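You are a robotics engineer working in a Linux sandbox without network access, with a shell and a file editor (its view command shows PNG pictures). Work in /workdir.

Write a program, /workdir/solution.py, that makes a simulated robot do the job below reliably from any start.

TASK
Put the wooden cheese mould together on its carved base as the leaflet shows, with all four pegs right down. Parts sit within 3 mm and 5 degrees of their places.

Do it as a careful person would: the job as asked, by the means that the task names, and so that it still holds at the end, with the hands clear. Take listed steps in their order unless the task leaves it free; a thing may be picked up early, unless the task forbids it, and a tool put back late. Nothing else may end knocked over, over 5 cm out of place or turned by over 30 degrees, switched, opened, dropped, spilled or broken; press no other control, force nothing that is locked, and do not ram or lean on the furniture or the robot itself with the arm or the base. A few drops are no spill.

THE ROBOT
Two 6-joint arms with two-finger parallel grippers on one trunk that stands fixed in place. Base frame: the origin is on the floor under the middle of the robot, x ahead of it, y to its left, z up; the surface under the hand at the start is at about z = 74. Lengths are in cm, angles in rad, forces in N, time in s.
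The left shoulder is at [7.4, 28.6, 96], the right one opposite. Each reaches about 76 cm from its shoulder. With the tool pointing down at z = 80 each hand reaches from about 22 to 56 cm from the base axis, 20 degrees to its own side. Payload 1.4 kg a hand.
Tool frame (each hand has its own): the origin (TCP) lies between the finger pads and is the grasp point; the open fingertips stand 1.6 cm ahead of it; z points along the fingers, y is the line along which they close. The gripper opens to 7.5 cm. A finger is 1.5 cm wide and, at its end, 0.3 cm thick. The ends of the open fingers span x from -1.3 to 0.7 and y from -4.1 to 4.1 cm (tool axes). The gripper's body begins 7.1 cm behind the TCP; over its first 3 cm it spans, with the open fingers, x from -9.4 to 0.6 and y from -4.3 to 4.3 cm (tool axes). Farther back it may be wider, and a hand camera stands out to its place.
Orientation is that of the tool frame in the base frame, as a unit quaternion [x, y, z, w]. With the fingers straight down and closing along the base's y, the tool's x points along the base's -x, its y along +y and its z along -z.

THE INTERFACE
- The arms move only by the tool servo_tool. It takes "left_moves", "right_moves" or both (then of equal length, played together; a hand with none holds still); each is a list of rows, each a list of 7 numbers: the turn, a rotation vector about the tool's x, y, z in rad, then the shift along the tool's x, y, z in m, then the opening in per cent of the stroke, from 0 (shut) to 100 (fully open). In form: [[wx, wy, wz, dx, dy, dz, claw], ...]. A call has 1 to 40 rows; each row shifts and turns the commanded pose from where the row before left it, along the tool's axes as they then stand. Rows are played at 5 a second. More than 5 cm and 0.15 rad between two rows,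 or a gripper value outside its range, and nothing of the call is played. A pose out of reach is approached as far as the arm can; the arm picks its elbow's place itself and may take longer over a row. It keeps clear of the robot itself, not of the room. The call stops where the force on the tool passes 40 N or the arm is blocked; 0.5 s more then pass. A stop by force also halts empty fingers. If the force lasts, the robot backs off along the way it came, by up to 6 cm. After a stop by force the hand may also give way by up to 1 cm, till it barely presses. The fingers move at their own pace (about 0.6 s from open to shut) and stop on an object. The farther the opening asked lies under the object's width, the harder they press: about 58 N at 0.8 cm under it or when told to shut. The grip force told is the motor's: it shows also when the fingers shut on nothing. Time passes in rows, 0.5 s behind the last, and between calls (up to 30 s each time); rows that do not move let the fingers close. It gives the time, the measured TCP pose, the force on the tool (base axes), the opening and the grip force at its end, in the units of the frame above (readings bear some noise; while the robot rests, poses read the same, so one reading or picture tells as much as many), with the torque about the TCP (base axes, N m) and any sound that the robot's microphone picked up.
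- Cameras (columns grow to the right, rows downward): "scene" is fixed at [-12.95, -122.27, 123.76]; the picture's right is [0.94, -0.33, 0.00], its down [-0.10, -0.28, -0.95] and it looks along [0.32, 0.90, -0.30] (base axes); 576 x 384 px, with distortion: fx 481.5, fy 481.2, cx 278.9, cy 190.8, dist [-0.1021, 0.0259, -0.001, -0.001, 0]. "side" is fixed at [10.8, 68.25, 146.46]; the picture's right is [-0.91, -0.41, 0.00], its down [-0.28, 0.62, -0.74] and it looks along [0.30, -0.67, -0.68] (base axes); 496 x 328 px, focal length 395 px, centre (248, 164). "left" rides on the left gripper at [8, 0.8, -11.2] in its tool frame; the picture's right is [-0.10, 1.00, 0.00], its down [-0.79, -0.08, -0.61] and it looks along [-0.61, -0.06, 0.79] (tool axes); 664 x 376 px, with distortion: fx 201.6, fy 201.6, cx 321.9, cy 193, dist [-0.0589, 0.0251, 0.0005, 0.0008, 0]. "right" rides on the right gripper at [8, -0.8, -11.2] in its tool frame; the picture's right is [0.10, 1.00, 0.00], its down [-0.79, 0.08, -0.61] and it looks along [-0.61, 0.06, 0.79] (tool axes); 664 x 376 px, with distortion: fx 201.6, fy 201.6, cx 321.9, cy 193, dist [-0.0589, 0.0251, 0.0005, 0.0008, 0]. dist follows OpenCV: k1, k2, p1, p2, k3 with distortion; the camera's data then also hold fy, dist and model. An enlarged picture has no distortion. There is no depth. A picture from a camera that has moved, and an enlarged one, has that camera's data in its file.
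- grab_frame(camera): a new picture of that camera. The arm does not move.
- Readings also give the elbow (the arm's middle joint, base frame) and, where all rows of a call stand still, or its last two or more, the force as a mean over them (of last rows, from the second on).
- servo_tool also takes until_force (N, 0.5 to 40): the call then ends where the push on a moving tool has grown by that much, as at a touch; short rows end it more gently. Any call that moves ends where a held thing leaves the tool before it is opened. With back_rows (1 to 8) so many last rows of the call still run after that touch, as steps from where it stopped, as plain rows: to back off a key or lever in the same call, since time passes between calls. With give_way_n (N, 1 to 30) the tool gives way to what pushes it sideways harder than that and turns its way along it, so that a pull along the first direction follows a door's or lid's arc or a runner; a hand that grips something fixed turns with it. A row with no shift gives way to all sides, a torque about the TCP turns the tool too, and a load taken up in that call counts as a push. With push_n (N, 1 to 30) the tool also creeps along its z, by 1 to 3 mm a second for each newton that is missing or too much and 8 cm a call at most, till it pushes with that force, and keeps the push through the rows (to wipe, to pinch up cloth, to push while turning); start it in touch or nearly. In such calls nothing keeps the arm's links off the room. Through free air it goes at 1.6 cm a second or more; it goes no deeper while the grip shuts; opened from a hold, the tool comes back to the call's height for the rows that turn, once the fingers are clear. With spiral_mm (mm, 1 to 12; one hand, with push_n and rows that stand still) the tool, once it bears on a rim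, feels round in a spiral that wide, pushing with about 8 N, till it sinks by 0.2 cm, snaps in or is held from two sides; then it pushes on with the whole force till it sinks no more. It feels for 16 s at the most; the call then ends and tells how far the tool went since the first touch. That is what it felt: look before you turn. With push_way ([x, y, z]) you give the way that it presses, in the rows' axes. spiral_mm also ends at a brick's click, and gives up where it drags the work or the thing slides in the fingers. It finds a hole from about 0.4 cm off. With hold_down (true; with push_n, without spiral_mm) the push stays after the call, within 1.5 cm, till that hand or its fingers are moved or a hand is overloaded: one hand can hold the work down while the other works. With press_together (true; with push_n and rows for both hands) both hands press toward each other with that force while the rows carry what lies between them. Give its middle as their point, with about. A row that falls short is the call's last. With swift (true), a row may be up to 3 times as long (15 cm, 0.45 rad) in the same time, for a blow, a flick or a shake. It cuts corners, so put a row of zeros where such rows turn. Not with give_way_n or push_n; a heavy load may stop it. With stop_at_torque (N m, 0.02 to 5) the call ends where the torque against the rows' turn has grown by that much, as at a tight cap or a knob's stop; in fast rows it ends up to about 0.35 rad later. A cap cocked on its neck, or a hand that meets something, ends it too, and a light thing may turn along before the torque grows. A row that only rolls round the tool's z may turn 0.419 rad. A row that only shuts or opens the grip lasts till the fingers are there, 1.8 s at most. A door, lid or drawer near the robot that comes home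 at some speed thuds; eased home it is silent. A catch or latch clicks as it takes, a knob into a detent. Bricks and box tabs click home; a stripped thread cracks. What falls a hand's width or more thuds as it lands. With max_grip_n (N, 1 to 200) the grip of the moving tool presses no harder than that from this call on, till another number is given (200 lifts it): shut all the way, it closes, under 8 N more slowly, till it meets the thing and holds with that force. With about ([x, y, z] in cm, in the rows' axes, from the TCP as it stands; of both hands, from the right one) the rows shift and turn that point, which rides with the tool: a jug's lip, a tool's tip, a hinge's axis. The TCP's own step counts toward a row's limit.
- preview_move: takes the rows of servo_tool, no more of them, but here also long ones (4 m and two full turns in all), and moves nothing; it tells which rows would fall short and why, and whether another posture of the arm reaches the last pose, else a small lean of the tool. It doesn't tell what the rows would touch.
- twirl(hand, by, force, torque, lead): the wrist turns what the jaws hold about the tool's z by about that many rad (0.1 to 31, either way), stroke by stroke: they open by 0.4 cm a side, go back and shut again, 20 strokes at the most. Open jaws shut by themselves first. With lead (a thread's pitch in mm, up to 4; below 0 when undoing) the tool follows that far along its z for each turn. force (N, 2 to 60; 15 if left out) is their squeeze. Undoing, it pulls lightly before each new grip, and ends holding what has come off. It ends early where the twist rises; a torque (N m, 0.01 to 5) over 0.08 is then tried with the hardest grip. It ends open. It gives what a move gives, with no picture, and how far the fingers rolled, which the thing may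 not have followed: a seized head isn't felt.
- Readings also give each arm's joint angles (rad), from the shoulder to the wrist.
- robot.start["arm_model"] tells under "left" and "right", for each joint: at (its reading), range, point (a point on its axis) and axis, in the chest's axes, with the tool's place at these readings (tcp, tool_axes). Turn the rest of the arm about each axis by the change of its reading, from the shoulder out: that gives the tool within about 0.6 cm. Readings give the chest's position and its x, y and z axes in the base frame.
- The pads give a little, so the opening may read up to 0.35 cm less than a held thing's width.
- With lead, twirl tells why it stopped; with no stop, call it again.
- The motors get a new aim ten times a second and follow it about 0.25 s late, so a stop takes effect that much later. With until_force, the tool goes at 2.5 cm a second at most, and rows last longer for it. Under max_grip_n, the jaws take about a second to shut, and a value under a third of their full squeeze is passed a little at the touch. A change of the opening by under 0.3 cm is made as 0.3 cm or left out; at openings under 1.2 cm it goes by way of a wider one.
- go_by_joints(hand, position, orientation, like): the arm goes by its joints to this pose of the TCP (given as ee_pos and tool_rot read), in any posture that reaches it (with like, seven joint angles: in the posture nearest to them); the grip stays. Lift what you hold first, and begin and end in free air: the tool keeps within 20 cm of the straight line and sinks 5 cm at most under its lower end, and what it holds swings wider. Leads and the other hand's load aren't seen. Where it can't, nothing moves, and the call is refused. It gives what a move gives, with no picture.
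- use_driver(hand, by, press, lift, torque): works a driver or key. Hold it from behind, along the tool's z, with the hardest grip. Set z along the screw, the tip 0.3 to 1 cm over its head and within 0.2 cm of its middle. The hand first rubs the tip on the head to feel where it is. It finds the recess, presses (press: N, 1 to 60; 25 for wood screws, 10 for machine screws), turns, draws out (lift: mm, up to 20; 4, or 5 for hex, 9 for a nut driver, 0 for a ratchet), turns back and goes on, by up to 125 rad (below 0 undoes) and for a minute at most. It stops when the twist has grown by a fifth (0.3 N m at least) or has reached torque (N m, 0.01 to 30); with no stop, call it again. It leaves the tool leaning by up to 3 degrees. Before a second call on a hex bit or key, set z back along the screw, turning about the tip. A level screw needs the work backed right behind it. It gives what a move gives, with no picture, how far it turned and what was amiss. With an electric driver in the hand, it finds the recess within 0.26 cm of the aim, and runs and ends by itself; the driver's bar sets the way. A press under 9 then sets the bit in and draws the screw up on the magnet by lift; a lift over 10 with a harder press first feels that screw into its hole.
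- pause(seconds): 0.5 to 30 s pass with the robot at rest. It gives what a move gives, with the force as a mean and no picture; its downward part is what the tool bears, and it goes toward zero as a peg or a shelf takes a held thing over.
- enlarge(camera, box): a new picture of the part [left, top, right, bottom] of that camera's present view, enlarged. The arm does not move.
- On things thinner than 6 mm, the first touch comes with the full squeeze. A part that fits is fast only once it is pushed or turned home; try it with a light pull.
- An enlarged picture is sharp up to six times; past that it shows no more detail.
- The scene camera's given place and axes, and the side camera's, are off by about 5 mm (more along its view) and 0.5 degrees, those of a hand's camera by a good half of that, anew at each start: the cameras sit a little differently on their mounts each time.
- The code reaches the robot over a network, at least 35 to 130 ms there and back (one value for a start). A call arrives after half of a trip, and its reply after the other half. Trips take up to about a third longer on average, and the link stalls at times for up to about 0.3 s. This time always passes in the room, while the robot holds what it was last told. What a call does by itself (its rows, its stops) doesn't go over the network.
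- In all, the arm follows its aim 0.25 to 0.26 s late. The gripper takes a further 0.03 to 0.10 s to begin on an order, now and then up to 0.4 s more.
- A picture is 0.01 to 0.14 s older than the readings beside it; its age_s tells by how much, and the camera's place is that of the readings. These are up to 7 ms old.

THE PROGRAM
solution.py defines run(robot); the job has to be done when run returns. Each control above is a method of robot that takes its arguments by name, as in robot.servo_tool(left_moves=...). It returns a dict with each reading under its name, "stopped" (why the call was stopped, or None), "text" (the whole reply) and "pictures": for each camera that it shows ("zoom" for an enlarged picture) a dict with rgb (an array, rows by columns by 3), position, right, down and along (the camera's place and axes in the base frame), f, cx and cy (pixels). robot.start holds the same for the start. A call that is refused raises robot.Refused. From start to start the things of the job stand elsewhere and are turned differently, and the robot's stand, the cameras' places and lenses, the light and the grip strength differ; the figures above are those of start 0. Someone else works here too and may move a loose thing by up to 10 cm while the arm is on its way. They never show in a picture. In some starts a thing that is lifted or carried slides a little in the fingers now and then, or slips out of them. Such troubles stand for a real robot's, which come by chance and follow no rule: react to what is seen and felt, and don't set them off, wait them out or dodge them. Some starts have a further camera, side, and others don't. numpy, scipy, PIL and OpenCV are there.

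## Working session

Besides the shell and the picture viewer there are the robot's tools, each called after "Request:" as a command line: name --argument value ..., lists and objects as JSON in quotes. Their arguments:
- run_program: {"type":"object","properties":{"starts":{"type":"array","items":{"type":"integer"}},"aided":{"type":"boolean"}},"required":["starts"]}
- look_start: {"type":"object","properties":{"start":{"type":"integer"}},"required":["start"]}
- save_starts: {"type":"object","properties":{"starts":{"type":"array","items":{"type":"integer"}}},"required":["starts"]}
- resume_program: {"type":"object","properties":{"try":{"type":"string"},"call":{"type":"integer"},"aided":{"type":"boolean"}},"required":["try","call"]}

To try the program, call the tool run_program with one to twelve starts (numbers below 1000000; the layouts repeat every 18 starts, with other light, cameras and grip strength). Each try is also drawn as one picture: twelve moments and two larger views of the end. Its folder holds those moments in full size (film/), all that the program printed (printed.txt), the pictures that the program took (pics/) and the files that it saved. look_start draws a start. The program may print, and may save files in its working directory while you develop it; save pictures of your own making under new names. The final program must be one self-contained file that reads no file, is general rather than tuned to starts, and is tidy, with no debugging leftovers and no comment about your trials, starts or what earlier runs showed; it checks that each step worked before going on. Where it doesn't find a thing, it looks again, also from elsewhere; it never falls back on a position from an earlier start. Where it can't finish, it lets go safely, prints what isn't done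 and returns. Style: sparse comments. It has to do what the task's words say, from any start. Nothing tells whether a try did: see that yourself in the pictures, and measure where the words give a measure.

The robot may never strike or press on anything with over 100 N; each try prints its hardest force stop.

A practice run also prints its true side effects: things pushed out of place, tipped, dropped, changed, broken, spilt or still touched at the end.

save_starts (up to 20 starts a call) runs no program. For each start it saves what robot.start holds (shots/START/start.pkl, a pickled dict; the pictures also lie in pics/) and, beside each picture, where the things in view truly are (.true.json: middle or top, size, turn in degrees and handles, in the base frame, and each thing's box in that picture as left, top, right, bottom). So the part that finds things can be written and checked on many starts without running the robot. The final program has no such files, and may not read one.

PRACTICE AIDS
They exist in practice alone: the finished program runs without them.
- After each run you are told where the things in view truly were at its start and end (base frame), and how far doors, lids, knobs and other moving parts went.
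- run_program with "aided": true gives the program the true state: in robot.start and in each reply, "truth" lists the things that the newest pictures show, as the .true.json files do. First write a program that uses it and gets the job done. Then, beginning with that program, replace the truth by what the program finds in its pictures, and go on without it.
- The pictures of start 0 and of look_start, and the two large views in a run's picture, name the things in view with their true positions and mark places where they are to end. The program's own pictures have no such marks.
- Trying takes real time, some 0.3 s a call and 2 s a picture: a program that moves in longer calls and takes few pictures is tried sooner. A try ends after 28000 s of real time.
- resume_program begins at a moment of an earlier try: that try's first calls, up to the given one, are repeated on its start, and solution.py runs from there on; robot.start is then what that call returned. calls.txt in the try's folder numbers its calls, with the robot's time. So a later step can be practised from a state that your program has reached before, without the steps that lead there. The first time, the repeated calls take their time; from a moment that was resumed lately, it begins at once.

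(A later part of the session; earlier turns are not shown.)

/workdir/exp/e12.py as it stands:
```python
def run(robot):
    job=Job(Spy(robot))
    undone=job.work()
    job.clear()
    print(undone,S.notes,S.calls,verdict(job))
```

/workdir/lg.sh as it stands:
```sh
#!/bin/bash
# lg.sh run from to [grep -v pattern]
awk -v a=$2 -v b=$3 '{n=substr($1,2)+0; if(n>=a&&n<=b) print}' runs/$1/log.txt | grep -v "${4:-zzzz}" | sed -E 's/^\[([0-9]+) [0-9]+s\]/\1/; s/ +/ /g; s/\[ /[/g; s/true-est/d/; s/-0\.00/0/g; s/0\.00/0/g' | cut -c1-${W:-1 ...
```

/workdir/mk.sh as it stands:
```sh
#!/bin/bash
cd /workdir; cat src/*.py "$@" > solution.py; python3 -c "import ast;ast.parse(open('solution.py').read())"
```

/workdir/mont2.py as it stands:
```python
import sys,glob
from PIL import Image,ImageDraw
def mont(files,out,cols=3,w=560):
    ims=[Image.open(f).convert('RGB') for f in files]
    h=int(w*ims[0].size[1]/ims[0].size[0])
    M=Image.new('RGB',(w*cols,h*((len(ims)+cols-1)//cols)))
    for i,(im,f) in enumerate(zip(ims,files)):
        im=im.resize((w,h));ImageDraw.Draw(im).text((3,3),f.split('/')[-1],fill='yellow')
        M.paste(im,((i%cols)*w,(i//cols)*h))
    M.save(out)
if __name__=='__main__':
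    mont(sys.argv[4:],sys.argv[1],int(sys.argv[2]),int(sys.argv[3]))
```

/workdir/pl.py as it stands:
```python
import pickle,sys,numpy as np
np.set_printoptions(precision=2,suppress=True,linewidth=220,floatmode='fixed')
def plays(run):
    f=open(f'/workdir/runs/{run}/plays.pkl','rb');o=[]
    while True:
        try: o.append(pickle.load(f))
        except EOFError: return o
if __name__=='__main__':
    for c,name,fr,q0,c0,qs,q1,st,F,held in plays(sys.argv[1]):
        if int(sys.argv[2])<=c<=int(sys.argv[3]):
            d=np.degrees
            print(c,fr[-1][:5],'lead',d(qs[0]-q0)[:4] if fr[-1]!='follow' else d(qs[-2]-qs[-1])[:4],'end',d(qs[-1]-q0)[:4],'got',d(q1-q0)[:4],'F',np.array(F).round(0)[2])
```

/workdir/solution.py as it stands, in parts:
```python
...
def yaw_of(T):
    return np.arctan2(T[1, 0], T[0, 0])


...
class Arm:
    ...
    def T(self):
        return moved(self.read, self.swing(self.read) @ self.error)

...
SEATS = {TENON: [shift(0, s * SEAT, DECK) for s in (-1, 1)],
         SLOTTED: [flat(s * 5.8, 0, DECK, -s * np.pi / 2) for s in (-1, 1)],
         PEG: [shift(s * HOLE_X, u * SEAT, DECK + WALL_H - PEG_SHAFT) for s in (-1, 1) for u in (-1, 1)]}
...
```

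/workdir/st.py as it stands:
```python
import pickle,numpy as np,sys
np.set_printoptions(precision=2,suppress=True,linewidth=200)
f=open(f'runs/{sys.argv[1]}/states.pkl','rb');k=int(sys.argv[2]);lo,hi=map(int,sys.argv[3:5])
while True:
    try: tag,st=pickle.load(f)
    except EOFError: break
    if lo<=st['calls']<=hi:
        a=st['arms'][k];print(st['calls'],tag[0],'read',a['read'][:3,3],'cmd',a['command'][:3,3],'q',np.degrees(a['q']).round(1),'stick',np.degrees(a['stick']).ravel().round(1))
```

```bash
cd /workdir && for s in 36 37 38 42 44 45 46 47; do echo "== $s $(tail -1 runs/039_start$s/printed.txt | grep -o ' p0.*')"; n=$(grep faults runs/039_start$s/log.txt | tail -1 | sed -E 's/^\[([0-9]+).*/\1/'); W=100 ./lg.sh 039_start$s $n $n | tail -9 | grep -v faults| sed -E 's/^[0-9]+ //' ; done
```

```text
== 36  p0.06 p0.12 p0.12 p0.21 s0.04 s0.04 t0.03 t0.03
slott 0.94 [-5.88 -0.01 1.38 -0.01 0.06 -89.87] d [0.04 0 0.02]
slott 0.85 [5.91 0.04 1.40 -0.26 0.14 90.57] d [-0.06 -0.03 0]
peg 0.96 [-7.24 -5.80 2.26 -0.11 0 0] d [0.09 -0.02 -0.06]
peg 0.99 [7.19 -5.83 2.29 0.37 -0.83 0] d [0.01 0.08 0.01]
peg 0.99 [-7.25 5.83 2.29 0.10 0.54 0] d [0.06 -0.05 0.01]
peg 0.92 [7.30 5.76 2.30 0.03 -1.29 0] d [-0.08 0.06 0.10]
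tenon 0.81 [-0.05 5.90 1.53 -0.43 -0.67 0.55] d [0.07 -0.08 -0.13]
tenon 0.81 [-0.02 -5.79 1.46 -0.45 0.03 0.15] d [0.03 -0.08 -0.06]
== 37  p0.06 p0.11 p0.11 p0.16 s0.02 s0.12 t0.01 t0.01
slott 0.89 [6.09 0.05 1.38 -1.09 -0.25 89.67] d [-0.12 -0.07 0.02]
peg 0.95 [-7.19 -5.80 2.40 -0.61 1.53 -0.01] d [0.02 -0.05 -0.10]
peg 0.95 [7.42 -5.75 2.29 0.33 -1.40 0] d [-0.15 -0.08 0.01]
peg 0.98 [-7.19 5.79 2.26 -0.54 0.28 0] d [-0.04 -0.06 -0.06]
peg 0.98 [7.39 5.90 2.21 -0.49 -1.28 0] d [-0.14 -0.15 0.09]
slott 0.92 [-5.91 0.01 1.42 0.68 0.50 90.08] d [0.05 -0.04 -0.02]
tenon 0.88 [-0.02 -5.84 1.53 -0.13 0.25 -0.33] d [0.01 0.02 -0.13]
tenon 0.82 [0.03 5.77 1.46 0.55 -0.28 -0.63] d [-0.02 0.08 -0.06]
== 38  p0.07 p0.12 p0.16 p0.17 s0.09 s0.09 t0.08 t0.09
tenon 0.92 [0.06 5.85 1.53 0 0.10 0.21] d [0.03 -0.05 -0.13]
slott 0.95 [5.89 0 1.40 -0.26 0.36 -90.52] d [-0.02 -0.01 0]
tenon 0.88 [0.06 -5.81 1.43 -0.18 0.12 -0.19] d [-0.07 0.05 -0.03]
peg 0.99 [-7.22 5.76 2.31 -0.49 -0.32 0] d [0.16 0.12 -0.11]
peg 0.99 [7.27 -5.89 2.30 -0.20 -1.38 0] d [-0.04 0.02 0]
peg 0.98 [-7.18 -5.84 2.27 0.21 0.59 0] d [0.03 0.14 0.03]
peg 0.99 [7.27 5.89 2.34 0.24 -0.07 0] d [0.01 -0.05 -0.14]
slott 0.94 [-5.89 -0.02 1.35 -0.08 -0.48 90.15] d [0.09 0.13 0.05]
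== 42  p0.06 p0.10 p0.14 p0.14 s0.07 s0.13 t0.11 t0.11
tenon 0.88 [-0.14 5.80 1.43 0.20 -0.33 -0.10] d [0.04 0.01 -0.03]
slott 0.95 [-5.91 -0.01 1.37 -0.06 0.20 90.41] d [0.06 -0.03 0.03]
peg 0.99 [-7.19 -5.83 2.36 0.24 -0.18 0] d [0.09 -0.01 -0.16]
peg 0.99 [-7.29 5.77 2.32 -0.09 0.49 0] d [0.06 -0.05 -0.02]
peg 0.98 [7.20 5.91 2.27 -0.17 -0.80 0] d [-0.04 -0.06 0.03]
peg 0.99 [7.31 -5.80 2.28 0.41 0.16 0] d [-0.06 0.02 -0.08]
slott 0.79 [5.95 0.01 1.36 -0.29 0.20 90.15] d [-0.02 -0.07 0.04]
tenon 0.89 [0.05 -5.85 1.52 0.32 0.07 0.03] d [0.06 0.07 -0.12]
== 44  p0.11 p0.12 p0.15 p0.19 s0.10 s0.12 t0.03 t0.08
slott 0.95 [5.94 0.07 1.34 0.68 -0.23 -89.59] d [-0.05 0 0.06]
tenon 0.80 [0 5.85 1.42 -0.05 -0.27 0.43] d [0.03 -0.01 -0.02]
peg 0.99 [7.24 -5.86 2.23 0.24 -1.10 0] d [-0.03 0.06 0.07]
peg 0.87 [7.24 5.82 2.25 -0.02 -1.21 0] d [-0.01 -0.05 0.05]
peg 0.98 [-7.30 -5.84 2.22 -0.43 0.13 0] d [0.05 0.16 0.08]
peg 0.99 [-7.25 5.81 2.33 -0.02 0.49 0] d [0.09 0.11 -0.03]
slott 0.82 [-5.98 0.04 1.34 0.20 -0.04 90] d [0.14 0.07 0.06]
tenon 0.84 [-0.03 -5.78 1.42 -0.35 0.16 -0.07] d [0.02 0.02 -0.02]
== 45  p0.14 p0.15 p0.17 p0.29 s0.08 s0.16 t0.06 t0.16
tenon 0.90 [-0.03 5.86 1.56 -0.05 0.37 -0.38] d [-0.06 -0.04 -0.16]
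peg 0.99 [-7.27 5.80 2.31 0.15 0.80 0] d [0.05 0.13 -0.01]
peg 0.98 [-7.19 -5.82 2.30 -0.03 -0.19 0] d [-0.07 0.11 0]
peg 0.85 [7.23 -5.87 2.33 0.34 -1.10 0] d [-0.17 0.11 0.07]
peg 1.00 [7.23 5.78 2.35 0.19 -0.71 0] d [-0.05 -0.02 -0.05]
slott 0.97 [5.80 -0.01 1.41 0.03 0.19 -90] d [-0.07 0.05 -0.01]
tenon 0.93 [-0.03 -5.77 1.45 -0.33 0.02 0.05] d [-0.13 -0.06 -0.05]
slott 0.96 [-5.96 -0.01 1.36 -0.42 0.18 -90.06] d [0.04 0.14 0.04]
== 46  p0.11 p0.12 p0.17 p0.27 s0.13 s0.19 t0.07 t0.16
peg 0.98 [-7.11 -5.89 2.26 -0.56 -1.54 0.01] d [-0.04 0.02 0.04]
peg 0.99 [-7.25 5.86 2.31 0.21 0.29 0] d [-0.02 0.03 -0.01]
peg 0.99 [7.20 -5.94 2.22 0.13 -0.64 0] d [0.01 0.26 0.08]
peg 0.99 [7.21 5.86 2.29 0.34 -0.92 0] d [-0.16 0.11 0.01]
tenon 0.89 [-0.02 5.87 1.56 -0.14 0.63 -0.41] d [-0.14 0.04 -0.16]
slott 0.92 [5.88 0.06 1.38 0.39 0.22 -89.76] d [-0.07 0.15 0.02]
tenon 0.89 [-0.07 -5.77 1.43 -0.44 0.03 -0.04] d [0.04 -0.01 -0.03]
slott 0.93 [-5.95 0 1.36 -0.11 0.21 -89.93] d [0.05 0.10 0.04]
== 47  p0.12 p0.13 p0.14 p0.14 s0.01 s0.09 t0.02 t0.11
slott 0.87 [5.95 0.04 1.33 0.38 0.11 -89.85] d [-0.13 -0.03 0.07]
peg 0.99 [7.39 -5.89 2.22 0.59 -1.36 -0.01] d [-0.18 0.18 0.08]
peg nan [-7.35 -5.80 2.25 0.26 1.02 0] d [0.16 0.05 0.05]
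peg 0.98 [7.27 5.83 2.25 0.08 -0.25 0] d [-0.14 0.04 0.05]
peg 1.00 [-7.24 5.87 2.26 -0.30 0.15 0] d [0.08 -0.04 0.04]
tenon 0.81 [-0.01 5.87 1.45 -0.18 -0.65 0.51] d [0.03 -0.08 -0.05]
slott 0.89 [-5.83 0.05 1.36 -0.14 -0.14 -89.78] d [-0.01 0.03 0.04]
tenon 0.83 [0.07 -5.79 1.42 -0.35 0.14 -0.14] d [-0.09 0.06 -0.02]
```

```bash
cd /workdir && ./mk.sh exp/devlog.py exp/e12.py && python3 -c "
import solution as s, numpy as np
for k in s.SEATS: print([np.round(T[:3,3],2).tolist()+[round(np.degrees(s.yaw_of(T)))] for T in s.SEATS[k]])"
```

```text
[[0.0, 5.82, 1.4, 0], [-0.0, -5.82, 1.4, 180]]
[[5.8, 0.0, 1.4, -90], [-5.8, 0.0, 1.4, 90]]
[[7.2, -5.82, 2.2, 0], [7.2, 5.82, 2.2, 0], [-7.2, 5.82, 2.2, 180], [-7.2, -5.82, 2.2, 180]]
```

Request:
run_program --starts '[39,40,43,46,48,49,50,51,52,53,54,55]' --aided true

```text
start 39: the program ran to its end; ended at 680 s after 438 calls; force stops 0; side effects: none; picture: runs/043_start39/film.png
truly, at the start (base frame, cm): carved mould base middle [44.2, -3.0, 75.0], turned 127.0 degrees; tenon wall middle [19.0, 22.0, 77.0], turned -92.0 degrees; slotted wall middle [26.9, 25.9, 77.0], turned 29.0 degrees; tenon wall middle [24.4, -29.3, 77.0], turned -89.0 degrees; slotted wall middle [42.1, -29.3, 77.0], turned 70.0 degrees; mould peg middle [22.8, -3.6, 78.0], turned -92.0 degrees; mould peg middle [22.7, -7.6, 78.0], turned -92.0 degrees; mould peg middle [22.6, -11.6, 78.0], turned -92.0 degrees; mould peg middle [22.5, -15.6, 78.0], turned -92.0 degrees; peg block middle [22.6, -9.6, 75.6], turned -92.0 degrees; leaflet middle [72.4, -15.8, 87.3], turned -93.0 degrees
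truly, at the end (base frame, cm): carved mould base middle [43.9, -3.2, 75.0], turned 127.0 degrees; tenon wall middle [48.5, 0.4, 78.4], turned -53.0 degrees; slotted wall middle [40.4, 1.5, 78.4], turned 127.0 degrees; tenon wall middle [39.3, -6.6, 78.4], turned 127.0 degrees; slotted wall middle [47.5, -7.9, 78.4], turned 126.0 degrees; mould peg middle [43.6, -12.3, 79.8], turned 84.0 degrees; mould peg middle [52.9, -5.3, 79.8], turned -158.0 degrees; mould peg middle [44.2, 6.1, 79.7], turned -128.0 degrees; mould peg middle [35.0, -0.9, 79.8], turned -82.0 degrees; peg block middle [22.7, -9.5, 75.6], turned -92.0 degrees
[] ['mend slott'] 435 p0.05 p0.14 p0.18 p0.18 s0.07 s0.13 t0.11 t0.11

start 40: the program ran to its end; ended at 930 s after 606 calls; force stops 0; side effects: none; picture: runs/043_start40/film.png
truly, at the start (base frame, cm): carved mould base middle [58.2, 0.9, 75.0], turned -105.0 degrees; tenon wall middle [43.9, 23.8, 77.0], turned 172.0 degrees; slotted wall middle [61.8, 24.4, 77.0], turned 132.0 degrees; tenon wall middle [44.6, -36.7, 77.0], turned 102.0 degrees; slotted wall middle [51.7, -27.2, 77.0], turned -167.0 degrees; mould peg middle [41.4, 0.4, 78.0], turned -110.0 degrees; mould peg middle [40.0, -3.4, 78.0], turned -110.0 degrees; mould peg middle [38.7, -7.2, 78.0], turned -110.0 degrees; mould peg middle [37.4, -10.9, 78.0], turned -110.0 degrees; peg block middle [39.4, -5.3, 75.6], turned -110.0 degrees
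truly, at the end (base frame, cm): carved mould base middle [56.4, -8.1, 75.0], turned -104.0 degrees; tenon wall middle [62.0, -9.5, 78.4], turned -104.0 degrees; slotted wall middle [57.9, -2.3, 78.4], turned 75.0 degrees; tenon wall middle [50.8, -6.5, 78.4], turned -104.0 degrees; slotted wall middle [55.0, -13.7, 78.4], turned -105.0 degrees; mould peg middle [60.3, -16.4, 79.8], turned -164.0 degrees; mould peg middle [49.0, -13.5, 79.7], turned -119.0 degrees; mould peg middle [52.6, 0.4, 79.8], turned -44.0 degrees; mould peg middle [63.7, -2.6, 79.8], turned -149.0 degrees
Starting over from what is there: a tenon wall slipped out of the left hand
[] ['mend slott'] 603 p0.14 p0.15 p0.18 p0.18 s0.03 s0.20 t0.05 t0.20

start 43: the program ran to its end; ended at 874 s after 557 calls; force stops 0; side effects: none; picture: runs/043_start43/film.png
truly, at the start (base frame, cm): carved mould base middle [46.7, 3.7, 75.0], turned -170.0 degrees; tenon wall middle [32.6, 25.5, 77.0], turned -100.0 degrees; slotted wall middle [48.6, 30.5, 77.0], turned 163.0 degrees; tenon wall middle [31.6, -22.5, 77.0], turned -24.0 degrees; slotted wall middle [53.0, -20.9, 77.0], turned -142.0 degrees; mould peg middle [28.7, 9.8, 78.0], turned -94.0 degrees; mould peg middle [28.4, 5.8, 78.0], turned -94.0 degrees; mould peg middle [28.1, 1.9, 78.0], turned -94.0 degrees; mould peg middle [27.8, -2.1, 78.0], turned -94.0 degrees; peg block middle [28.3, 3.8, 75.6], turned -94.0 degrees
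truly, at the end (base frame, cm): carved mould base middle [46.8, 3.5, 75.0], turned -170.0 degrees; tenon wall middle [45.7, 9.2, 78.4], turned -170.0 degrees; slotted wall middle [52.5, 4.5, 78.4], turned 10.0 degrees; tenon wall middle [47.7, -2.2, 78.4], turned 10.0 degrees; slotted wall middle [40.9, 2.4, 78.4], turned 10.0 degrees; mould peg middle [40.6, -3.5, 79.8], turned 55.0 degrees; mould peg middle [38.7, 7.9, 79.8], turned 55.0 degrees; mould peg middle [52.8, 10.5, 79.8], turned -50.0 degrees; mould peg middle [54.7, -1.0, 79.9], turned -170.0 degrees
[] ['mend tenon', 'mend tenon', 'mend slott'] 554 p0.13 p0.13 p0.16 p0.28 s0.01 s0.21 t0.09 t0.12

start 46: the program ran to its end; ended at 757 s after 486 calls; force stops 0; side effects: none; picture: runs/043_start46/film.png
truly, at the start (base frame, cm): carved mould base middle [58.5, -2.3, 75.0], turned -111.0 degrees; tenon wall middle [41.7, 24.9, 77.0], turned -100.0 degrees; slotted wall middle [49.1, 35.7, 77.0], turned 162.0 degrees; tenon wall middle [42.7, -26.8, 77.0], turned 47.0 degrees; slotted wall middle [59.5, -29.0, 77.0], turned 29.0 degrees; mould peg middle [34.7, 9.6, 78.0], turned -86.0 degrees; mould peg middle [34.9, 5.6, 78.0], turned -86.0 degrees; mould peg middle [35.2, 1.6, 78.0], turned -86.0 degrees; mould peg middle [35.5, -2.4, 78.0], turned -86.0 degrees; peg block middle [35.1, 3.6, 75.6], turned -86.0 degrees
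truly, at the end (base frame, cm): carved mould base middle [51.2, -2.7, 75.0], turned -99.0 degrees; tenon wall middle [45.4, -1.7, 78.4], turned 81.0 degrees; slotted wall middle [52.1, 3.1, 78.4], turned 81.0 degrees; tenon wall middle [56.9, -3.7, 78.4], turned 81.0 degrees; slotted wall middle [50.2, -8.4, 78.4], turned 80.0 degrees; mould peg middle [58.0, 3.4, 79.8], turned -39.0 degrees; mould peg middle [46.6, 5.3, 79.8], turned -85.0 degrees; mould peg middle [44.3, -8.8, 79.8], turned 49.0 degrees; mould peg middle [55.7, -10.7, 79.8], turned -9.0 degrees
[] ['mend slott'] 483 p0.10 p0.14 p0.16 p0.16 s0.07 s0.10 t0.10 t0.10

start 48: the program ran to its end; ended at 997 s after 544 calls; force stops 11, the hardest at 48 N; side effects: none; picture: runs/043_start48/film.png
truly, at the start (base frame, cm): carved mould base middle [49.8, 0.0, 75.0], turned -86.0 degrees; tenon wall middle [41.7, 16.1, 77.0], turned -174.0 degrees; slotted wall middle [47.7, 26.7, 77.0], turned 56.0 degrees; tenon wall middle [44.3, -35.6, 77.0], turned -116.0 degrees; slotted wall middle [59.1, -19.7, 77.0], turned 55.0 degrees; mould peg middle [33.9, 8.5, 78.0], turned -87.0 degrees; mould peg middle [34.1, 4.5, 78.0], turned -87.0 degrees; mould peg middle [34.3, 0.5, 78.0], turned -87.0 degrees; mould peg middle [34.5, -3.5, 78.0], turned -87.0 degrees; peg block middle [34.2, 2.5, 75.6], turned -87.0 degrees; leaflet middle [72.6, 11.4, 87.3], turned -89.0 degrees
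truly, at the end (base frame, cm): carved mould base middle [49.7, 0.0, 75.0], turned -86.0 degrees; tenon wall middle [55.4, 0.5, 78.4], turned 94.0 degrees; slotted wall middle [47.7, 26.7, 77.0], turned 56.0 degrees; tenon wall middle [38.8, -23.0, 74.8], turned -110.0 degrees; slotted wall middle [59.1, -19.7, 77.0], turned 55.0 degrees; mould peg middle [33.9, 8.5, 78.0], turned -87.0 degrees; mould peg middle [34.1, 4.5, 78.0], turned -87.0 degrees; mould peg middle [34.3, 0.5, 78.0], turned -87.0 degrees; mould peg middle [34.5, -3.5, 78.0], turned -87.0 degrees
n wall slipped out of the right hand
Starting over from what is there: stopped in row 30 (right hand): the force on the tool passed its limit at 48 N (the readings are from after the stop); the commanded pose is now the measured one
Starting over from what is there: stopped in row 13 (right hand): the force on the tool passed its limit at 44 N (the readings are from after the stop); the commanded pose is now the measured one
Starting over from what is there: stopped in row 12 (right hand): the force on the tool passed its limit at 42 N (the readings are from after the stop); the commanded pose is now the measured one
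Starting over from what is there: stopped in row 31 (right hand): the force on the tool passed its limit at 42 N (the readings are from after the stop); the commanded pose is now the measured one
Starting over from what is there: stopped in row 11 (right hand): the force on the tool passed its limit at 43 N (the readings are from after the stop); the commanded pose is now the measured one
Starting over from what is there: stopped in row 29 (right hand): the force on the tool passed its limit at 44 N (the readings are from after the stop); the commanded pose is now the measured one
Starting over from what is there: stopped in row 9 (right hand): the force on the tool passed its limit at 41 N (the readings are from after the stop); the commanded pose is now the measured one
Starting over from what is there: stopped in row 31 (right hand): the force on the tool passed its limit at 45 N (the readings are from after the stop); the commanded pose is now the measured one
Starting over from what is there: stopped in row 28 (right hand): the force on the tool passed its limit at 41 N (the readings are from after the stop); the commanded pose is now the measured one
Starting over from what is there: stopped in row 31 (right hand): the force on the tool passed its limit at 42 N (the readings are from after the stop); the commanded pose is now the measured one
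Starting over from what is there: stopped in row 30 (right hand): the force on the tool passed its limit at 48 N (the readings are from after the stop); the commanded pose is now the measured one
['stopped in row 30 (right hand): the force on the tool passed its limit at 48 N (the readings are from after the stop); the commanded pose is now the measured one', '1 x tenon wall not put in', '2 x slotted wall not put in', '4 x peg not put in'] [] 541 p10.84 p11.18 p9.72 p9.80 s16.63 s21.02 t0.14 t23.44

start 49: the program ran to its end; ended at 653 s after 406 calls; force stops 0; side effects: none; picture: runs/043_start49/film.png
truly, at the start (base frame, cm): carved mould base middle [41.8, -1.0, 75.0], turned -79.0 degrees; tenon wall middle [19.6, 13.8, 77.0], turned 90.0 degrees; slotted wall middle [37.8, 21.9, 77.0], turned 132.0 degrees; tenon wall middle [31.9, -41.7, 77.0], turned -111.0 degrees; slotted wall middle [38.6, -21.1, 77.0], turned 70.0 degrees; mould peg middle [25.2, 13.5, 78.0], turned -91.0 degrees; mould peg middle [25.1, 9.5, 78.0], turned -91.0 degrees; mould peg middle [25.1, 5.5, 78.0], turned -91.0 degrees; mould peg middle [25.0, 1.5, 78.0], turned -91.0 degrees; peg block middle [25.1, 7.5, 75.6], turned -91.0 degrees; leaflet middle [69.4, 4.7, 87.3], turned -97.0 degrees
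truly, at the end (base frame, cm): carved mould base middle [41.6, -1.0, 75.0], turned -79.0 degrees; tenon wall middle [35.9, -2.0, 78.4], turned 101.0 degrees; slotted wall middle [40.5, 4.8, 78.4], turned 101.0 degrees; tenon wall middle [47.3, 0.2, 78.4], turned 101.0 degrees; slotted wall middle [42.7, -6.7, 78.4], turned 101.0 degrees; mould peg middle [48.7, -6.8, 79.8], turned -79.0 degrees; mould peg middle [37.3, -9.1, 79.8], turned 41.0 degrees; mould peg middle [45.9, 7.2, 79.8], turned -79.0 degrees; mould peg middle [34.6, 5.0, 79.8], turned -79.0 degrees; peg block middle [25.1, 7.2, 75.6], turned -90.0 degrees
[] [] 403 p0.11 p0.13 p0.14 p0.19 s0.01 s0.11 t0.09 t0.11

start 50: the program ran to its end; ended at 684 s after 446 calls; force stops 0; side effects: none; picture: runs/043_start50/film.png
truly, at the start (base frame, cm): carved mould base middle [44.1, -2.2, 75.0], turned 32.0 degrees; tenon wall middle [23.9, 32.3, 77.0], turned 103.0 degrees; slotted wall middle [43.0, 33.0, 77.0], turned 135.0 degrees; tenon wall middle [30.0, -36.8, 77.0], turned 135.0 degrees; slotted wall middle [41.4, -22.8, 77.0], turned 67.0 degrees; mould peg middle [25.8, 8.4, 78.0], turned -91.0 degrees; mould peg middle [25.7, 4.4, 78.0], turned -91.0 degrees; mould peg middle [25.7, 0.4, 78.0], turned -91.0 degrees; mould peg middle [25.6, -3.6, 78.0], turned -91.0 degrees; peg block middle [25.7, 2.4, 75.6], turned -91.0 degrees; leaflet middle [71.3, 0.4, 87.3], turned -93.0 degrees
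truly, at the end (base frame, cm): carved mould base middle [44.2, -2.4, 75.0], turned 33.0 degrees; tenon wall middle [41.0, 2.5, 78.4], turned 32.0 degrees; slotted wall middle [49.1, 0.7, 78.4], turned 32.0 degrees; tenon wall middle [47.3, -7.3, 78.4], turned -147.0 degrees; slotted wall middle [39.3, -5.5, 78.4], turned -147.0 degrees; mould peg middle [53.3, -3.4, 79.8], turned -57.0 degrees; mould peg middle [47.1, 6.3, 79.8], turned -132.0 degrees; mould peg middle [35.0, -1.3, 79.8], turned 32.0 degrees; mould peg middle [41.3, -11.2, 79.8], turned -12.0 degrees
[] ['mend slott'] 443 p0.10 p0.15 p0.15 p0.17 s0.07 s0.07 t0.04 t0.07

start 51: the program ran to its end; ended at 977 s after 581 calls; force stops 0; side effects: none; picture: runs/043_start51/film.png
truly, at the start (base frame, cm): carved mould base middle [47.6, 10.9, 75.0], turned -53.0 degrees; tenon wall middle [31.5, 36.2, 77.0], turned 139.0 degrees; slotted wall middle [43.7, 42.5, 77.0], turned -162.0 degrees; tenon wall middle [48.0, -12.7, 77.0], turned -142.0 degrees; slotted wall middle [35.0, -30.1, 77.0], turned 88.0 degrees; mould peg middle [26.7, 14.5, 78.0], turned -83.0 degrees; mould peg middle [27.2, 10.5, 78.0], turned -83.0 degrees; mould peg middle [27.7, 6.6, 78.0], turned -83.0 degrees; mould peg middle [28.2, 2.6, 78.0], turned -83.0 degrees; peg block middle [27.4, 8.6, 75.6], turned -83.0 degrees
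truly, at the end (base frame, cm): carved mould base middle [40.7, 14.9, 75.0], turned -76.0 degrees; tenon wall middle [31.5, 36.2, 77.0], turned 139.0 degrees; slotted wall middle [43.7, 42.5, 77.0], turned -162.0 degrees; tenon wall middle [39.3, -4.0, 74.8], turned -133.0 degrees; slotted wall middle [32.8, -29.7, 77.0], turned 90.0 degrees; mould peg middle [26.8, 18.6, 74.7], turned 56.0 degrees; mould peg middle [27.0, 10.4, 78.0], turned -97.0 degrees; mould peg middle [27.4, 6.3, 78.0], turned -96.0 degrees; mould peg middle [28.0, 2.4, 78.0], turned -90.0 degrees; peg block middle [27.2, 8.4, 75.6], turned -82.0 degrees
Starting over from what is there: the left hand missed the tenon wall
Starting over from what is there: the base is not where it was
Starting over from what is there: the right hand missed the tenon wall
Starting over from what is there: the right arm fell short
Starting over from what is there: the right arm fell short
Starting over from what is there: the right hand missed the tenon wall
Starting over from what is there: the right hand missed the tenon wall
Starting over from what is there: the right hand missed the tenon wall
Starting over from what is there: the right hand missed the tenon wall
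Starting over from what is there: the left arm fell short
Starting over from what is there: the right hand missed the tenon wall
Starting over from what is there: the right hand missed the tenon wall
['the right hand missed the tenon wall', '2 x tenon wall not put in', '2 x slotted wall not put in', '4 x peg not put in'] [] 578 p10.68 p8.42 p9.55 p9.85 s22.45 s40.09 t18.36 t23.03

start 52: the program ran to its end; ended at 646 s after 390 calls; force stops 0; side effects: none; picture: runs/043_start52/film.png
truly, at the start (base frame, cm): carved mould base middle [42.4, 6.2, 75.0], turned -52.0 degrees; tenon wall middle [30.3, 30.5, 77.0], turned -167.0 degrees; slotted wall middle [49.8, 26.2, 77.0], turned 72.0 degrees; tenon wall middle [22.4, -9.4, 77.0], turned 82.0 degrees; slotted wall middle [37.4, -23.3, 77.0], turned 126.0 degrees; mould peg middle [22.4, 17.3, 78.0], turned -99.0 degrees; mould peg middle [21.8, 13.3, 78.0], turned -99.0 degrees; mould peg middle [21.2, 9.4, 78.0], turned -99.0 degrees; mould peg middle [20.6, 5.4, 78.0], turned -99.0 degrees; peg block middle [21.5, 11.4, 75.6], turned -99.0 degrees; leaflet middle [69.7, -2.5, 87.3], turned -90.0 degrees
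truly, at the end (base frame, cm): carved mould base middle [41.6, 6.1, 75.0], turned -51.0 degrees; tenon wall middle [46.2, 9.7, 78.4], turned 129.0 degrees; slotted wall middle [38.0, 10.6, 78.4], turned 129.0 degrees; tenon wall middle [37.1, 2.5, 78.4], turned -51.0 degrees; slotted wall middle [45.3, 1.5, 78.4], turned 128.0 degrees; mould peg middle [50.6, 4.2, 79.8], turned -171.0 degrees; mould peg middle [32.6, 8.1, 79.8], turned -127.0 degrees; mould peg middle [41.6, 15.3, 79.8], turned -142.0 degrees; mould peg middle [41.6, -3.1, 79.8], turned 40.0 degrees; peg block middle [21.6, 11.3, 75.6], turned -99.0 degrees
[] [] 387 p0.12 p0.12 p0.12 p0.13 s0.05 s0.11 t0.07 t0.10

start 53: the program ran to its end; ended at 918 s after 511 calls; force stops 0; side effects: none; picture: runs/043_start53/film.png
truly, at the start (base frame, cm): carved mould base middle [48.4, -5.3, 75.0], turned -79.0 degrees; tenon wall middle [33.5, 13.5, 77.0], turned -16.0 degrees; slotted wall middle [43.6, 21.0, 77.0], turned -90.0 degrees; tenon wall middle [27.5, -36.2, 77.0], turned 96.0 degrees; slotted wall middle [53.3, -32.5, 77.0], turned -168.0 degrees; mould peg middle [28.3, -5.8, 78.0], turned -74.0 degrees; mould peg middle [29.4, -9.6, 78.0], turned -74.0 degrees; mould peg middle [30.5, -13.5, 78.0], turned -74.0 degrees; mould peg middle [31.5, -17.3, 78.0], turned -74.0 degrees; peg block middle [29.9, -11.6, 75.6], turned -74.0 degrees
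truly, at the end (base frame, cm): carved mould base middle [48.4, -5.3, 75.0], turned -79.0 degrees; tenon wall middle [33.5, 13.5, 77.0], turned -16.0 degrees; slotted wall middle [43.6, 21.0, 77.0], turned -90.0 degrees; tenon wall middle [27.5, -36.2, 77.0], turned 96.0 degrees; slotted wall middle [53.3, -32.5, 77.0], turned -168.0 degrees; mould peg middle [28.3, -5.8, 78.0], turned -74.0 degrees; mould peg middle [29.4, -9.6, 78.0], turned -74.0 degrees; mould peg middle [30.5, -13.5, 78.0], turned -74.0 degrees; mould peg middle [31.5, -17.3, 78.0], turned -74.0 degrees; peg block middle [29.9, -11.6, 75.6], turned -74.0 degrees
Starting over from what is there: the right arm fell short
Starting over from what is there: the right arm fell short
Starting over from what is there: the right arm fell short
Starting over from what is there: the right arm fell short
Starting over from what is there: the right arm fell short
Starting over from what is there: the right arm fell short
Starting over from what is there: the right arm fell short
Starting over from what is there: the right arm fell short
Starting over from what is there: the right arm fell short
Starting over from what is there: the right arm fell short
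Starting over from what is there: the right arm fell short
Starting over from what is there: the right arm fell short
['the right arm fell short', '2 x tenon wall not put in', '2 x slotted wall not put in', '4 x peg not put in'] [] 508 p13.24 p13.67 p14.63 p15.26 s20.98 s21.88 t21.97 t33.47

start 54: the program ran to its end; ended at 788 s after 478 calls; force stops 0; side effects: none; picture: runs/043_start54/film.png
truly, at the start (base frame, cm): carved mould base middle [41.7, -7.4, 75.0], turned 173.0 degrees; tenon wall middle [23.1, 23.0, 77.0], turned -56.0 degrees; slotted wall middle [44.5, 29.7, 77.0], turned 178.0 degrees; tenon wall middle [30.8, -44.8, 77.0], turned -21.0 degrees; slotted wall middle [33.1, -26.1, 77.0], turned -121.0 degrees; mould peg middle [21.9, -0.7, 78.0], turned -89.0 degrees; mould peg middle [22.0, -4.7, 78.0], turned -89.0 degrees; mould peg middle [22.1, -8.7, 78.0], turned -89.0 degrees; mould peg middle [22.1, -12.7, 78.0], turned -89.0 degrees; peg block middle [22.0, -6.7, 75.6], turned -89.0 degrees; leaflet middle [67.3, -5.7, 87.3], turned -92.0 degrees
truly, at the end (base frame, cm): carved mould base middle [41.6, -7.5, 75.0], turned 173.0 degrees; tenon wall middle [42.2, -1.8, 78.4], turned -7.0 degrees; slotted wall middle [35.8, -6.9, 78.4], turned 173.0 degrees; tenon wall middle [40.9, -13.3, 78.4], turned -7.0 degrees; slotted wall middle [47.4, -8.3, 78.4], turned -7.0 degrees; mould peg middle [48.0, -14.1, 79.8], turned 8.0 degrees; mould peg middle [35.1, -0.9, 79.8], turned -82.0 degrees; mould peg middle [33.8, -12.5, 79.8], turned -66.0 degrees; mould peg middle [49.3, -2.6, 79.8], turned -112.0 degrees; peg block middle [22.0, -6.8, 75.6], turned -88.0 degrees
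[] ['mend slott'] 475 p0.12 p0.13 p0.15 p0.18 s0.10 s0.12 t0.03 t0.13

start 55: the program ran to its end; ended at 1462 s after 837 calls; force stops 0; side effects: none; picture: runs/043_start55/film.png
truly, at the start (base frame, cm): carved mould base middle [55.3, 11.1, 75.0], turned -59.0 degrees; tenon wall middle [35.4, 30.2, 77.0], turned -74.0 degrees; slotted wall middle [54.9, 43.1, 77.0], turned -102.0 degrees; tenon wall middle [37.2, -33.4, 77.0], turned 85.0 degrees; slotted wall middle [42.6, -11.5, 77.0], turned 75.0 degrees; mould peg middle [33.3, 11.3, 78.0], turned -69.0 degrees; mould peg middle [34.7, 7.6, 78.0], turned -69.0 degrees; mould peg middle [36.2, 3.9, 78.0], turned -69.0 degrees; mould peg middle [37.6, 0.2, 78.0], turned -69.0 degrees; peg block middle [35.5, 5.7, 75.6], turned -69.0 degrees
truly, at the end (base frame, cm): carved mould base middle [46.8, 10.8, 75.0], turned -71.0 degrees; tenon wall middle [52.4, 12.4, 78.4], turned -71.0 degrees; slotted wall middle [54.9, 43.1, 77.0], turned -102.0 degrees; tenon wall middle [52.3, -10.3, 74.8], turned 9.0 degrees; slotted wall middle [43.0, -5.8, 74.8], turned 95.0 degrees; mould peg middle [33.3, 11.3, 78.0], turned -69.0 degrees; mould peg middle [34.7, 7.6, 78.0], turned -69.0 degrees; mould peg middle [36.2, 3.9, 78.0], turned -69.0 degrees; mould peg middle [37.6, 0.2, 78.0], turned -69.0 degrees
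Starting over from what is there: a tenon wall slipped out of the right hand
Starting over from what is there: the right hand missed the tenon wall
Starting over from what is there: the right hand missed the tenon wall
Starting over from what is there: the right hand missed the tenon wall
Starting over from what is there: the right hand missed the tenon wall
Starting over from what is there: the right hand missed the tenon wall
Starting over from what is there: the right hand missed the tenon wall
Starting over from what is there: the right hand missed the tenon wall
Starting over from what is there: the right hand missed the tenon wall
Starting over from what is there: the tenon wall is not where it was
Starting over from what is there: the tenon wall is not where it was
Starting over from what is there: the tenon wall is not where it was
['the tenon wall is not where it was', '1 x tenon wall not put in', '2 x slotted wall not put in', '4 x peg not put in'] [] 834 p6.56 p7.37 p7.84 p9.32 s13.00 s28.65 t0.31 t22.42
```

```bash
cd /workdir && W=330 ./lg.sh 043_start53 17 50 '\]        *\(peg\|slott\)' | grep -v "try \|identify" | head -40; echo; W=220 ./lg.sh 043_start51 17 80 '\]        *\(peg\|slott\)' | grep -v "try \|identify" | head -70
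```

```text
17 look right base 0.94 [49.15 -5.13 -81.34] err [-0.17] [0.93 4.90] f 476 
18 look right slotted wall 0.97 [53.06 -32.58 -80.18] err [-0.09] [1.13 5.30] f 876 
22 >> search
24 look left base 0.92 [49.25 -4.69 -77.60] err [-0.25] [-0.04 -0.47] f 671 
29 >> search
31 look right base 0.97 [49.08 -5.39 -81.33] err [-0.39] [1.08 4.72] f 717 
33 look right tenon wall 0.97 [27.08 -35.56 -85.55] err [-0.32] [1.27 4.93] f 691 
33 FOUND base [49.08 -5.39 75.00] d [-0.68 0.09 0] yaw 2
33 FOUND slotted wall [43.76 20.91 77.00] d [-0.16 0.09 0] yaw -2
33 FOUND peg block [31.09 -11.96 75.60] d [-1.19 0.36 0] yaw -2
33 FOUND tenon wall [33.68 13.05 77.00] d [-0.18 0.45 0] yaw -2
33 FOUND slotted wall [53.06 -32.58 77.00] d [0.24 0.08 0] yaw 2
33 FOUND tenon wall [27.08 -35.56 77.00] d [0.42 -0.64 0] yaw 2
33 MOVE tenon wall [33.68 13.05] seat [0 5.82] risk 6.4 right skew 0 hold [3.24 0 4.96] tilt -20 yaw -81
34 claw 3.2 3.19
37 look right tenon wall 0.94 [31.99 15.49 -17.81] err [-0.92] [1.05 6.02] f 299 
38 slide miss [0.02 -0.20 -0.17] [-0.57 -0.27 -0.23] F [0.4, -0.3, -0.4]
39 look right tenon wall 0.96 [31.72 15.48 -17.87] err [-1.19] [0.33 6.25] f 299 
40 settle True 1 [-0.15 -0.04 0.11] [0.38 0.16 -0.19]
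41 TEXT servo_tool right hand out of reach, approached as far as the arm can: row 4 (row 4: the arm would meet the robot's body; short by 0.6 cm and 0.0 rad)
42 TROUBLE the right arm fell short
42 >> back_off
43 >> back_off
45 slide miss [0.06 0.09 0.76] [0.64 -0.15 -0.08] F [-1.2, 1.1, 0.1]
45 >> survey
49 >> search

17 look right slotted wall 0.96 [35.72 -30.36 0.01] err [0.52] [1.20 1.13] f 523 
21 >> search
23 look left base 0.90 [48.04 11.46 -52.35] err [0.51] [0.41 -0.46] f 524 
24 look left tenon wall 0.97 [31.28 36.17 -40.25] err [0.05] [-0.61 -0.86] f 518 
25 look left peg block 0.96 [27.58 8.69 -82.25] err [-0.17] [-0.08 -0.85] f 736 
25 FOUND base [48.04 11.46 75.00] d [-0.44 -0.56 0] yaw -1
25 FOUND slotted wall [43.52 42.42 77.00] d [0.18 0.08 0] yaw -0
25 FOUND tenon wall [47.72 -12.34 77.00] d [0.28 -0.36 0] yaw -2
25 FOUND slotted wall [35.72 -30.36 77.00] d [-0.72 0.26 0] yaw -2
25 FOUND tenon wall [31.28 36.17 77.00] d [0.22 0.03 0] yaw -1
25 FOUND peg block [27.58 8.69 75.60] d [-0.18 -0.09 0] yaw -1
25 MOVE tenon wall [47.72 -12.34] seat [0 -5.82] risk 2.5 left skew 24 hold [-0.06 0 5.00] tilt 5 yaw -52
26 claw 3.2 3.19
29 look left tenon wall 0.96 [47.93 -12.76 39.15] err [-0.37] [-0.05 0.49] f 324 
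30 slide miss [0.14 -0.18 -0.07] [-0.37 -0.19 -0.25] F [0.0, 0.0, -0.5]
31 look left tenon wall 0.93 [47.88 -12.84 39.07] err [-0.36] [-0.08 0.50] f 315 
32 slide miss [-0.49 0.58 -1.27] [1.55 1.42 -0.05] F [-0.9, 1.1, 1.1]
37 settle False 5 [-0.64 0.70 -1.22] [1.79 1.63 -0.09]
38 claw 0 0.0
38 TROUBLE the left hand missed the tenon wall
38 >> back_off
40 claw 1.6 1.61
41 slide miss [0.19 -0.23 1.03] [-0.74 -0.67 0.01] F [-0.2, -1.3, -1.0]
41 >> back_off
42 >> survey
44 >> search
46 look left base 0.95 [47.95 10.80 -52.20] err [0.18] [-0.41 -0.87] f 371 
47 look left slotted wall 0.97 [43.53 42.46 -71.34] err [0.25] [-0.76 -0.75] f 548 
51 >> search
53 look right base 0.91 [46.87 11.36 -51.33] err [0.01] [1.36 1.51] f 384 
54 look right tenon wall 0.94 [45.77 -9.94 37.79] err [0.04] [1.73 1.84] f 521 
55 look right slotted wall 0.95 [35.62 -30.36 -0.03] err [0.44] [1.26 1.36] f 505 
59 >> search
61 look left base 0.92 [47.69 11.27 -51.80] err [0.63] [-0.28 -0.04] f 528 
62 look left tenon wall 0.97 [31.23 36.19 -40.35] err [0.06] [-0.61 -0.75] f 522 
63 look left peg block 0.97 [27.57 8.70 -82.26] err [-0.15] [-0.08 -0.87] f 737 
63 FOUND base [47.69 11.27 75.00] d [-0.09 -0.37 0] yaw -1
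63 FOUND slotted wall [43.53 42.46 77.00] d [0.17 0.04 0] yaw -1
63 FOUND tenon wall [47.61 -12.31 74.80] d [0.29 -0.39 0] yaw -2
63 FOUND slotted wall [35.62 -30.36 77.00] d [-0.62 0.26 0] yaw -2
63 FOUND tenon wall [31.23 36.19 77.00] d [0.27 0.01 0] yaw -1
63 FOUND peg block [27.57 8.70 75.60] d [-0.17 -0.10 0] yaw -1
63 DRAW [-6.00 2.00 0 0 0 -0.42] 1 [-0.06 -7.07 2.85 0 175.00 0]
64 claw 2.0 2.0
67 look left base 0.98 [47.66 10.87 -52.33] err [-0.22] [-0.02 -0.78] f 299 
68 slide miss [0.20 -0.14 0.34] [-0.57 -0.62 -0.19] F [0.6, 0.1, 0.3]
69 look left base 0.10 [47.66 10.87 -52.33] err [-0.22] [-0.02 -0.78] f 290 FAILED 
70 look left base 0.09 [47.66 10.87 -52.33] err [-0.22] [-0.02 -0.78] f 271 FAILED 
70 TROUBLE the base is not where it was
70 >> back_off
72 slide miss [0.18 -0.24 0.65] [-0.66 -0.95 -0.08] F [0.2, 0.6, -0.3]
72 >> back_off
73 >> survey
75 >> search
77 look left base 0.97 [49.60 19.13 -52.54] err [0.18] [-0.12 -0.77] f 369 
78 look left slotted wall 0.97 [43.51 42.49 -71.44] err [0.20] [-0.72 -0.71] f 566 
```

```bash
cd /workdir && python3 st.py 043_start51 0 29 42 | cut -c1-150; python3 pl.py 043_start51 30 38; cd runs/043_start51; python3 ../../mont2.py /tmp/m.jpg 2 640 fit029.jpg fit031.jpg; cd ../..; grep -E "MOVE|MEND|TROUBLE|DRAW|TEXT" runs/043_start51/log.txt | cut -c1-250 | head -40
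```

```text
29 look read [ 46.07 -10.26  84.82] cmd [ 46.06 -10.27  84.81] q [-47.9  51.1  64.8  41.4  -5.7 -91.7] stick [0.7 2.  1.2 0.7 0.7 0.8 0.7 1.6 1.2 0.7 
31 look read [ 47.02 -11.53  82.36] cmd [ 47.15 -11.71  82.29] q [-48.   55.8  62.3  38.1  -5.9 -92.5] stick [0.7 2.  1.2 0.7 0.7 0.8 0.7 1.6 1.2 0.7 
38 back_off read [ 48.7  -13.59  80.75] cmd [ 48.54 -13.47  80.56] q [-48.1  61.5  56.5  34.9  -6.  -92.8] stick [0.7 2.  1.2 0.7 0.7 0.8 0.7 2.6 1.2 
41 back_off read [ 48.52 -13.32  84.71] cmd [ 48.71 -13.56  85.74] q [-48.   59.2  51.3  43.4  -6.  -92.8] stick [0.7 2.  1.2 0.7 0.7 0.8 0.7 2.6 1.2 
42 survey read [ 48.52 -13.32  84.71] cmd [ 48.71 -13.56  85.74] q [-48.   59.2  51.3  43.4  -6.  -92.8] stick [0.7 2.  1.2 0.7 0.7 0.8 0.7 2.6 1.2 1.
30 follo lead [-0.12  1.22 -0.86 -0.54] end [-0.05  4.98 -2.75 -3.73] got [-0.09  4.71 -2.56 -3.28] F -0.0
32 follo lead [-0.31  1.22 -0.86 -0.54] end [-0.12  6.43 -5.18 -1.65] got [-0.16  5.57 -5.57 -2.50] F 1.0
33 nudge lead [0.00 2.44 0.00 1.66] end [0.00 0.82 0.00 0.94] got [ 0.00  0.00 -0.01 -0.01] F 2.0
34 nudge lead [0.00 2.62 0.00 1.75] end [0.00 0.82 0.00 0.95] got [ 0.06  0.01  0.00 -0.00] F 1.0
35 nudge lead [0.00 2.80 0.00 1.83] end [0.00 0.82 0.00 0.95] got [-0.07  0.00 -0.00 -0.00] F 2.0
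36 nudge lead [0.00 2.97 0.00 1.92] end [0.00 0.81 0.00 0.96] got [ 0.02  0.01  0.01 -0.05] F 2.0
37 nudge lead [0.00 3.15 0.00 2.03] end [0.00 0.81 0.00 0.99] got [ 0.01  0.18 -0.07 -0.38] F 1.0
38 set_c lead [0.00 0.00 0.00 0.00] end [0.00 0.00 0.00 0.00] got [ 0.05 -0.06 -0.12 -0.26] F 1.0
[25 33s] MOVE tenon wall [ 47.72 -12.34] seat [-0.00 -5.82] risk 2.5 left skew 24 hold [-0.06  0.00  5.00] tilt 5 yaw -52
[38 59s] TROUBLE the left hand missed the tenon wall
[63 98s] DRAW [-6.00  2.00  0.00  0.00  0.00 -0.42] 1 [ -0.06  -7.07   2.85   0.00 175.00   0.00]
[70 113s] TROUBLE the base is not where it was
[94 146s] DRAW [-9.00 -4.00  0.00  0.00  0.00 -0.42] 1 [ -0.06  -7.07   2.85   0.00 175.00   0.00]
[112 183s] MOVE tenon wall [45.78 -9.99] seat [-0.00 -5.82] risk 4.5 right skew 24 hold [1.10 0.00 4.87] tilt 35 yaw 104
[128 213s] TROUBLE the right hand missed the tenon wall
[165 267s] MOVE tenon wall [ 49.20 -12.96] seat [-0.00 -5.82] risk 2.4 right skew 12 hold [-3.30  0.00  4.93] tilt 25 yaw 105
[167 278s] TEXT servo_tool right hand out of reach, approached as far as the arm can: row 30 (row 30: the arm would meet the robot's body; short by 1.8 cm and 0.0 rad)
[168 279s] TROUBLE the right arm fell short
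[202 333s] MOVE tenon wall [ 49.11 -13.01] seat [-0.00 -5.82] risk 2.4 right skew 12 hold [-3.30  0.00  4.93] tilt 25 yaw 105
[203 343s] TEXT servo_tool right hand out of reach, approached as far as the arm can: row 30 (row 30: the arm would meet the robot's body; short by 1.8 cm and 0.0 rad)
[204 344s] TROUBLE the right arm fell short
[239 397s] MOVE tenon wall [44.62 -9.02] seat [-0.00 -5.82] risk 58.8 right skew 24 hold [-0.40  0.00  4.87] tilt 35 yaw 105
[253 425s] TROUBLE the right hand missed the tenon wall
[289 480s] MOVE tenon wall [42.85 -7.48] seat [-0.00 -5.82] risk 50.5 right skew 24 hold [-0.40  0.00  4.87] tilt 35 yaw 105
[305 512s] TROUBLE the right hand missed the tenon wall
[357 595s] MOVE tenon wall [41.12 -5.32] seat [-0.00 -5.82] risk 3.5 right skew 12 hold [-0.40  0.00  4.87] tilt 35 yaw 104
[375 628s] TROUBLE the right hand missed the tenon wall
[411 682s] MOVE tenon wall [40.28 -4.44] seat [-0.00 -5.82] risk 3.5 right skew 12 hold [-0.40  0.00  4.87] tilt 35 yaw 105
[413 694s] TEXT servo_tool the right forearm leant on something, up to 19 N
[414 695s] TEXT go_by_joints the right forearm leant on something, up to 5 N
[416 697s] TEXT servo_tool the right forearm leant on something, up to 8 N
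[418 699s] TEXT servo_tool the right forearm leant on something, up to 10 N
[419 700s] TEXT servo_tool the right forearm leant on something, up to 7 N
[420 702s] TEXT servo_tool the right forearm leant on something, up to 4 N
[421 703s] TEXT servo_tool the right forearm leant on something, up to 5 N
[422 704s] TEXT servo_tool the right forearm leant on something, up to 9 N
[423 707s] TEXT servo_tool the right forearm leant on something, up to 7 N
[429 716s] TROUBLE the right hand missed the tenon wall
[464 770s] MOVE tenon wall [43.70 -7.88] seat [0.00 5.82] risk 2.7 left skew 24 hold [1.50 0.00 5.00] tilt 0 yaw -75
[468 788s] TEXT servo_tool left hand out of reach, approached as far as the arm can: row 39 (row 39: the arm would meet the robot's body; short by 1.0 cm and 0.0 rad)
[469 789s] TROUBLE the left arm fell short
[501 841s] MOVE tenon wall [39.35 -3.73] seat [-0.00 -5.82] risk 3.5 right skew 12 hold [-0.40  0.00  4.87] tilt 35 yaw 105
[503 853s] TEXT servo_tool the right forearm leant on something, up to 15 N
[504 854s] TEXT go_by_joints the right forearm leant on something, up to 7 N
[506 857s] TEXT servo_tool the right forearm leant on something, up to 8 N
[519 875s] TROUBLE the right hand missed the tenon wall
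[554 930s] MOVE tenon wall [38.45 -2.72] seat [-0.00 -5.82] risk 3.5 right skew 12 hold [-0.40  0.00  4.87] tilt 35 yaw 105
[556 942s] TEXT servo_tool the right forearm leant on something, up to 15 N
```

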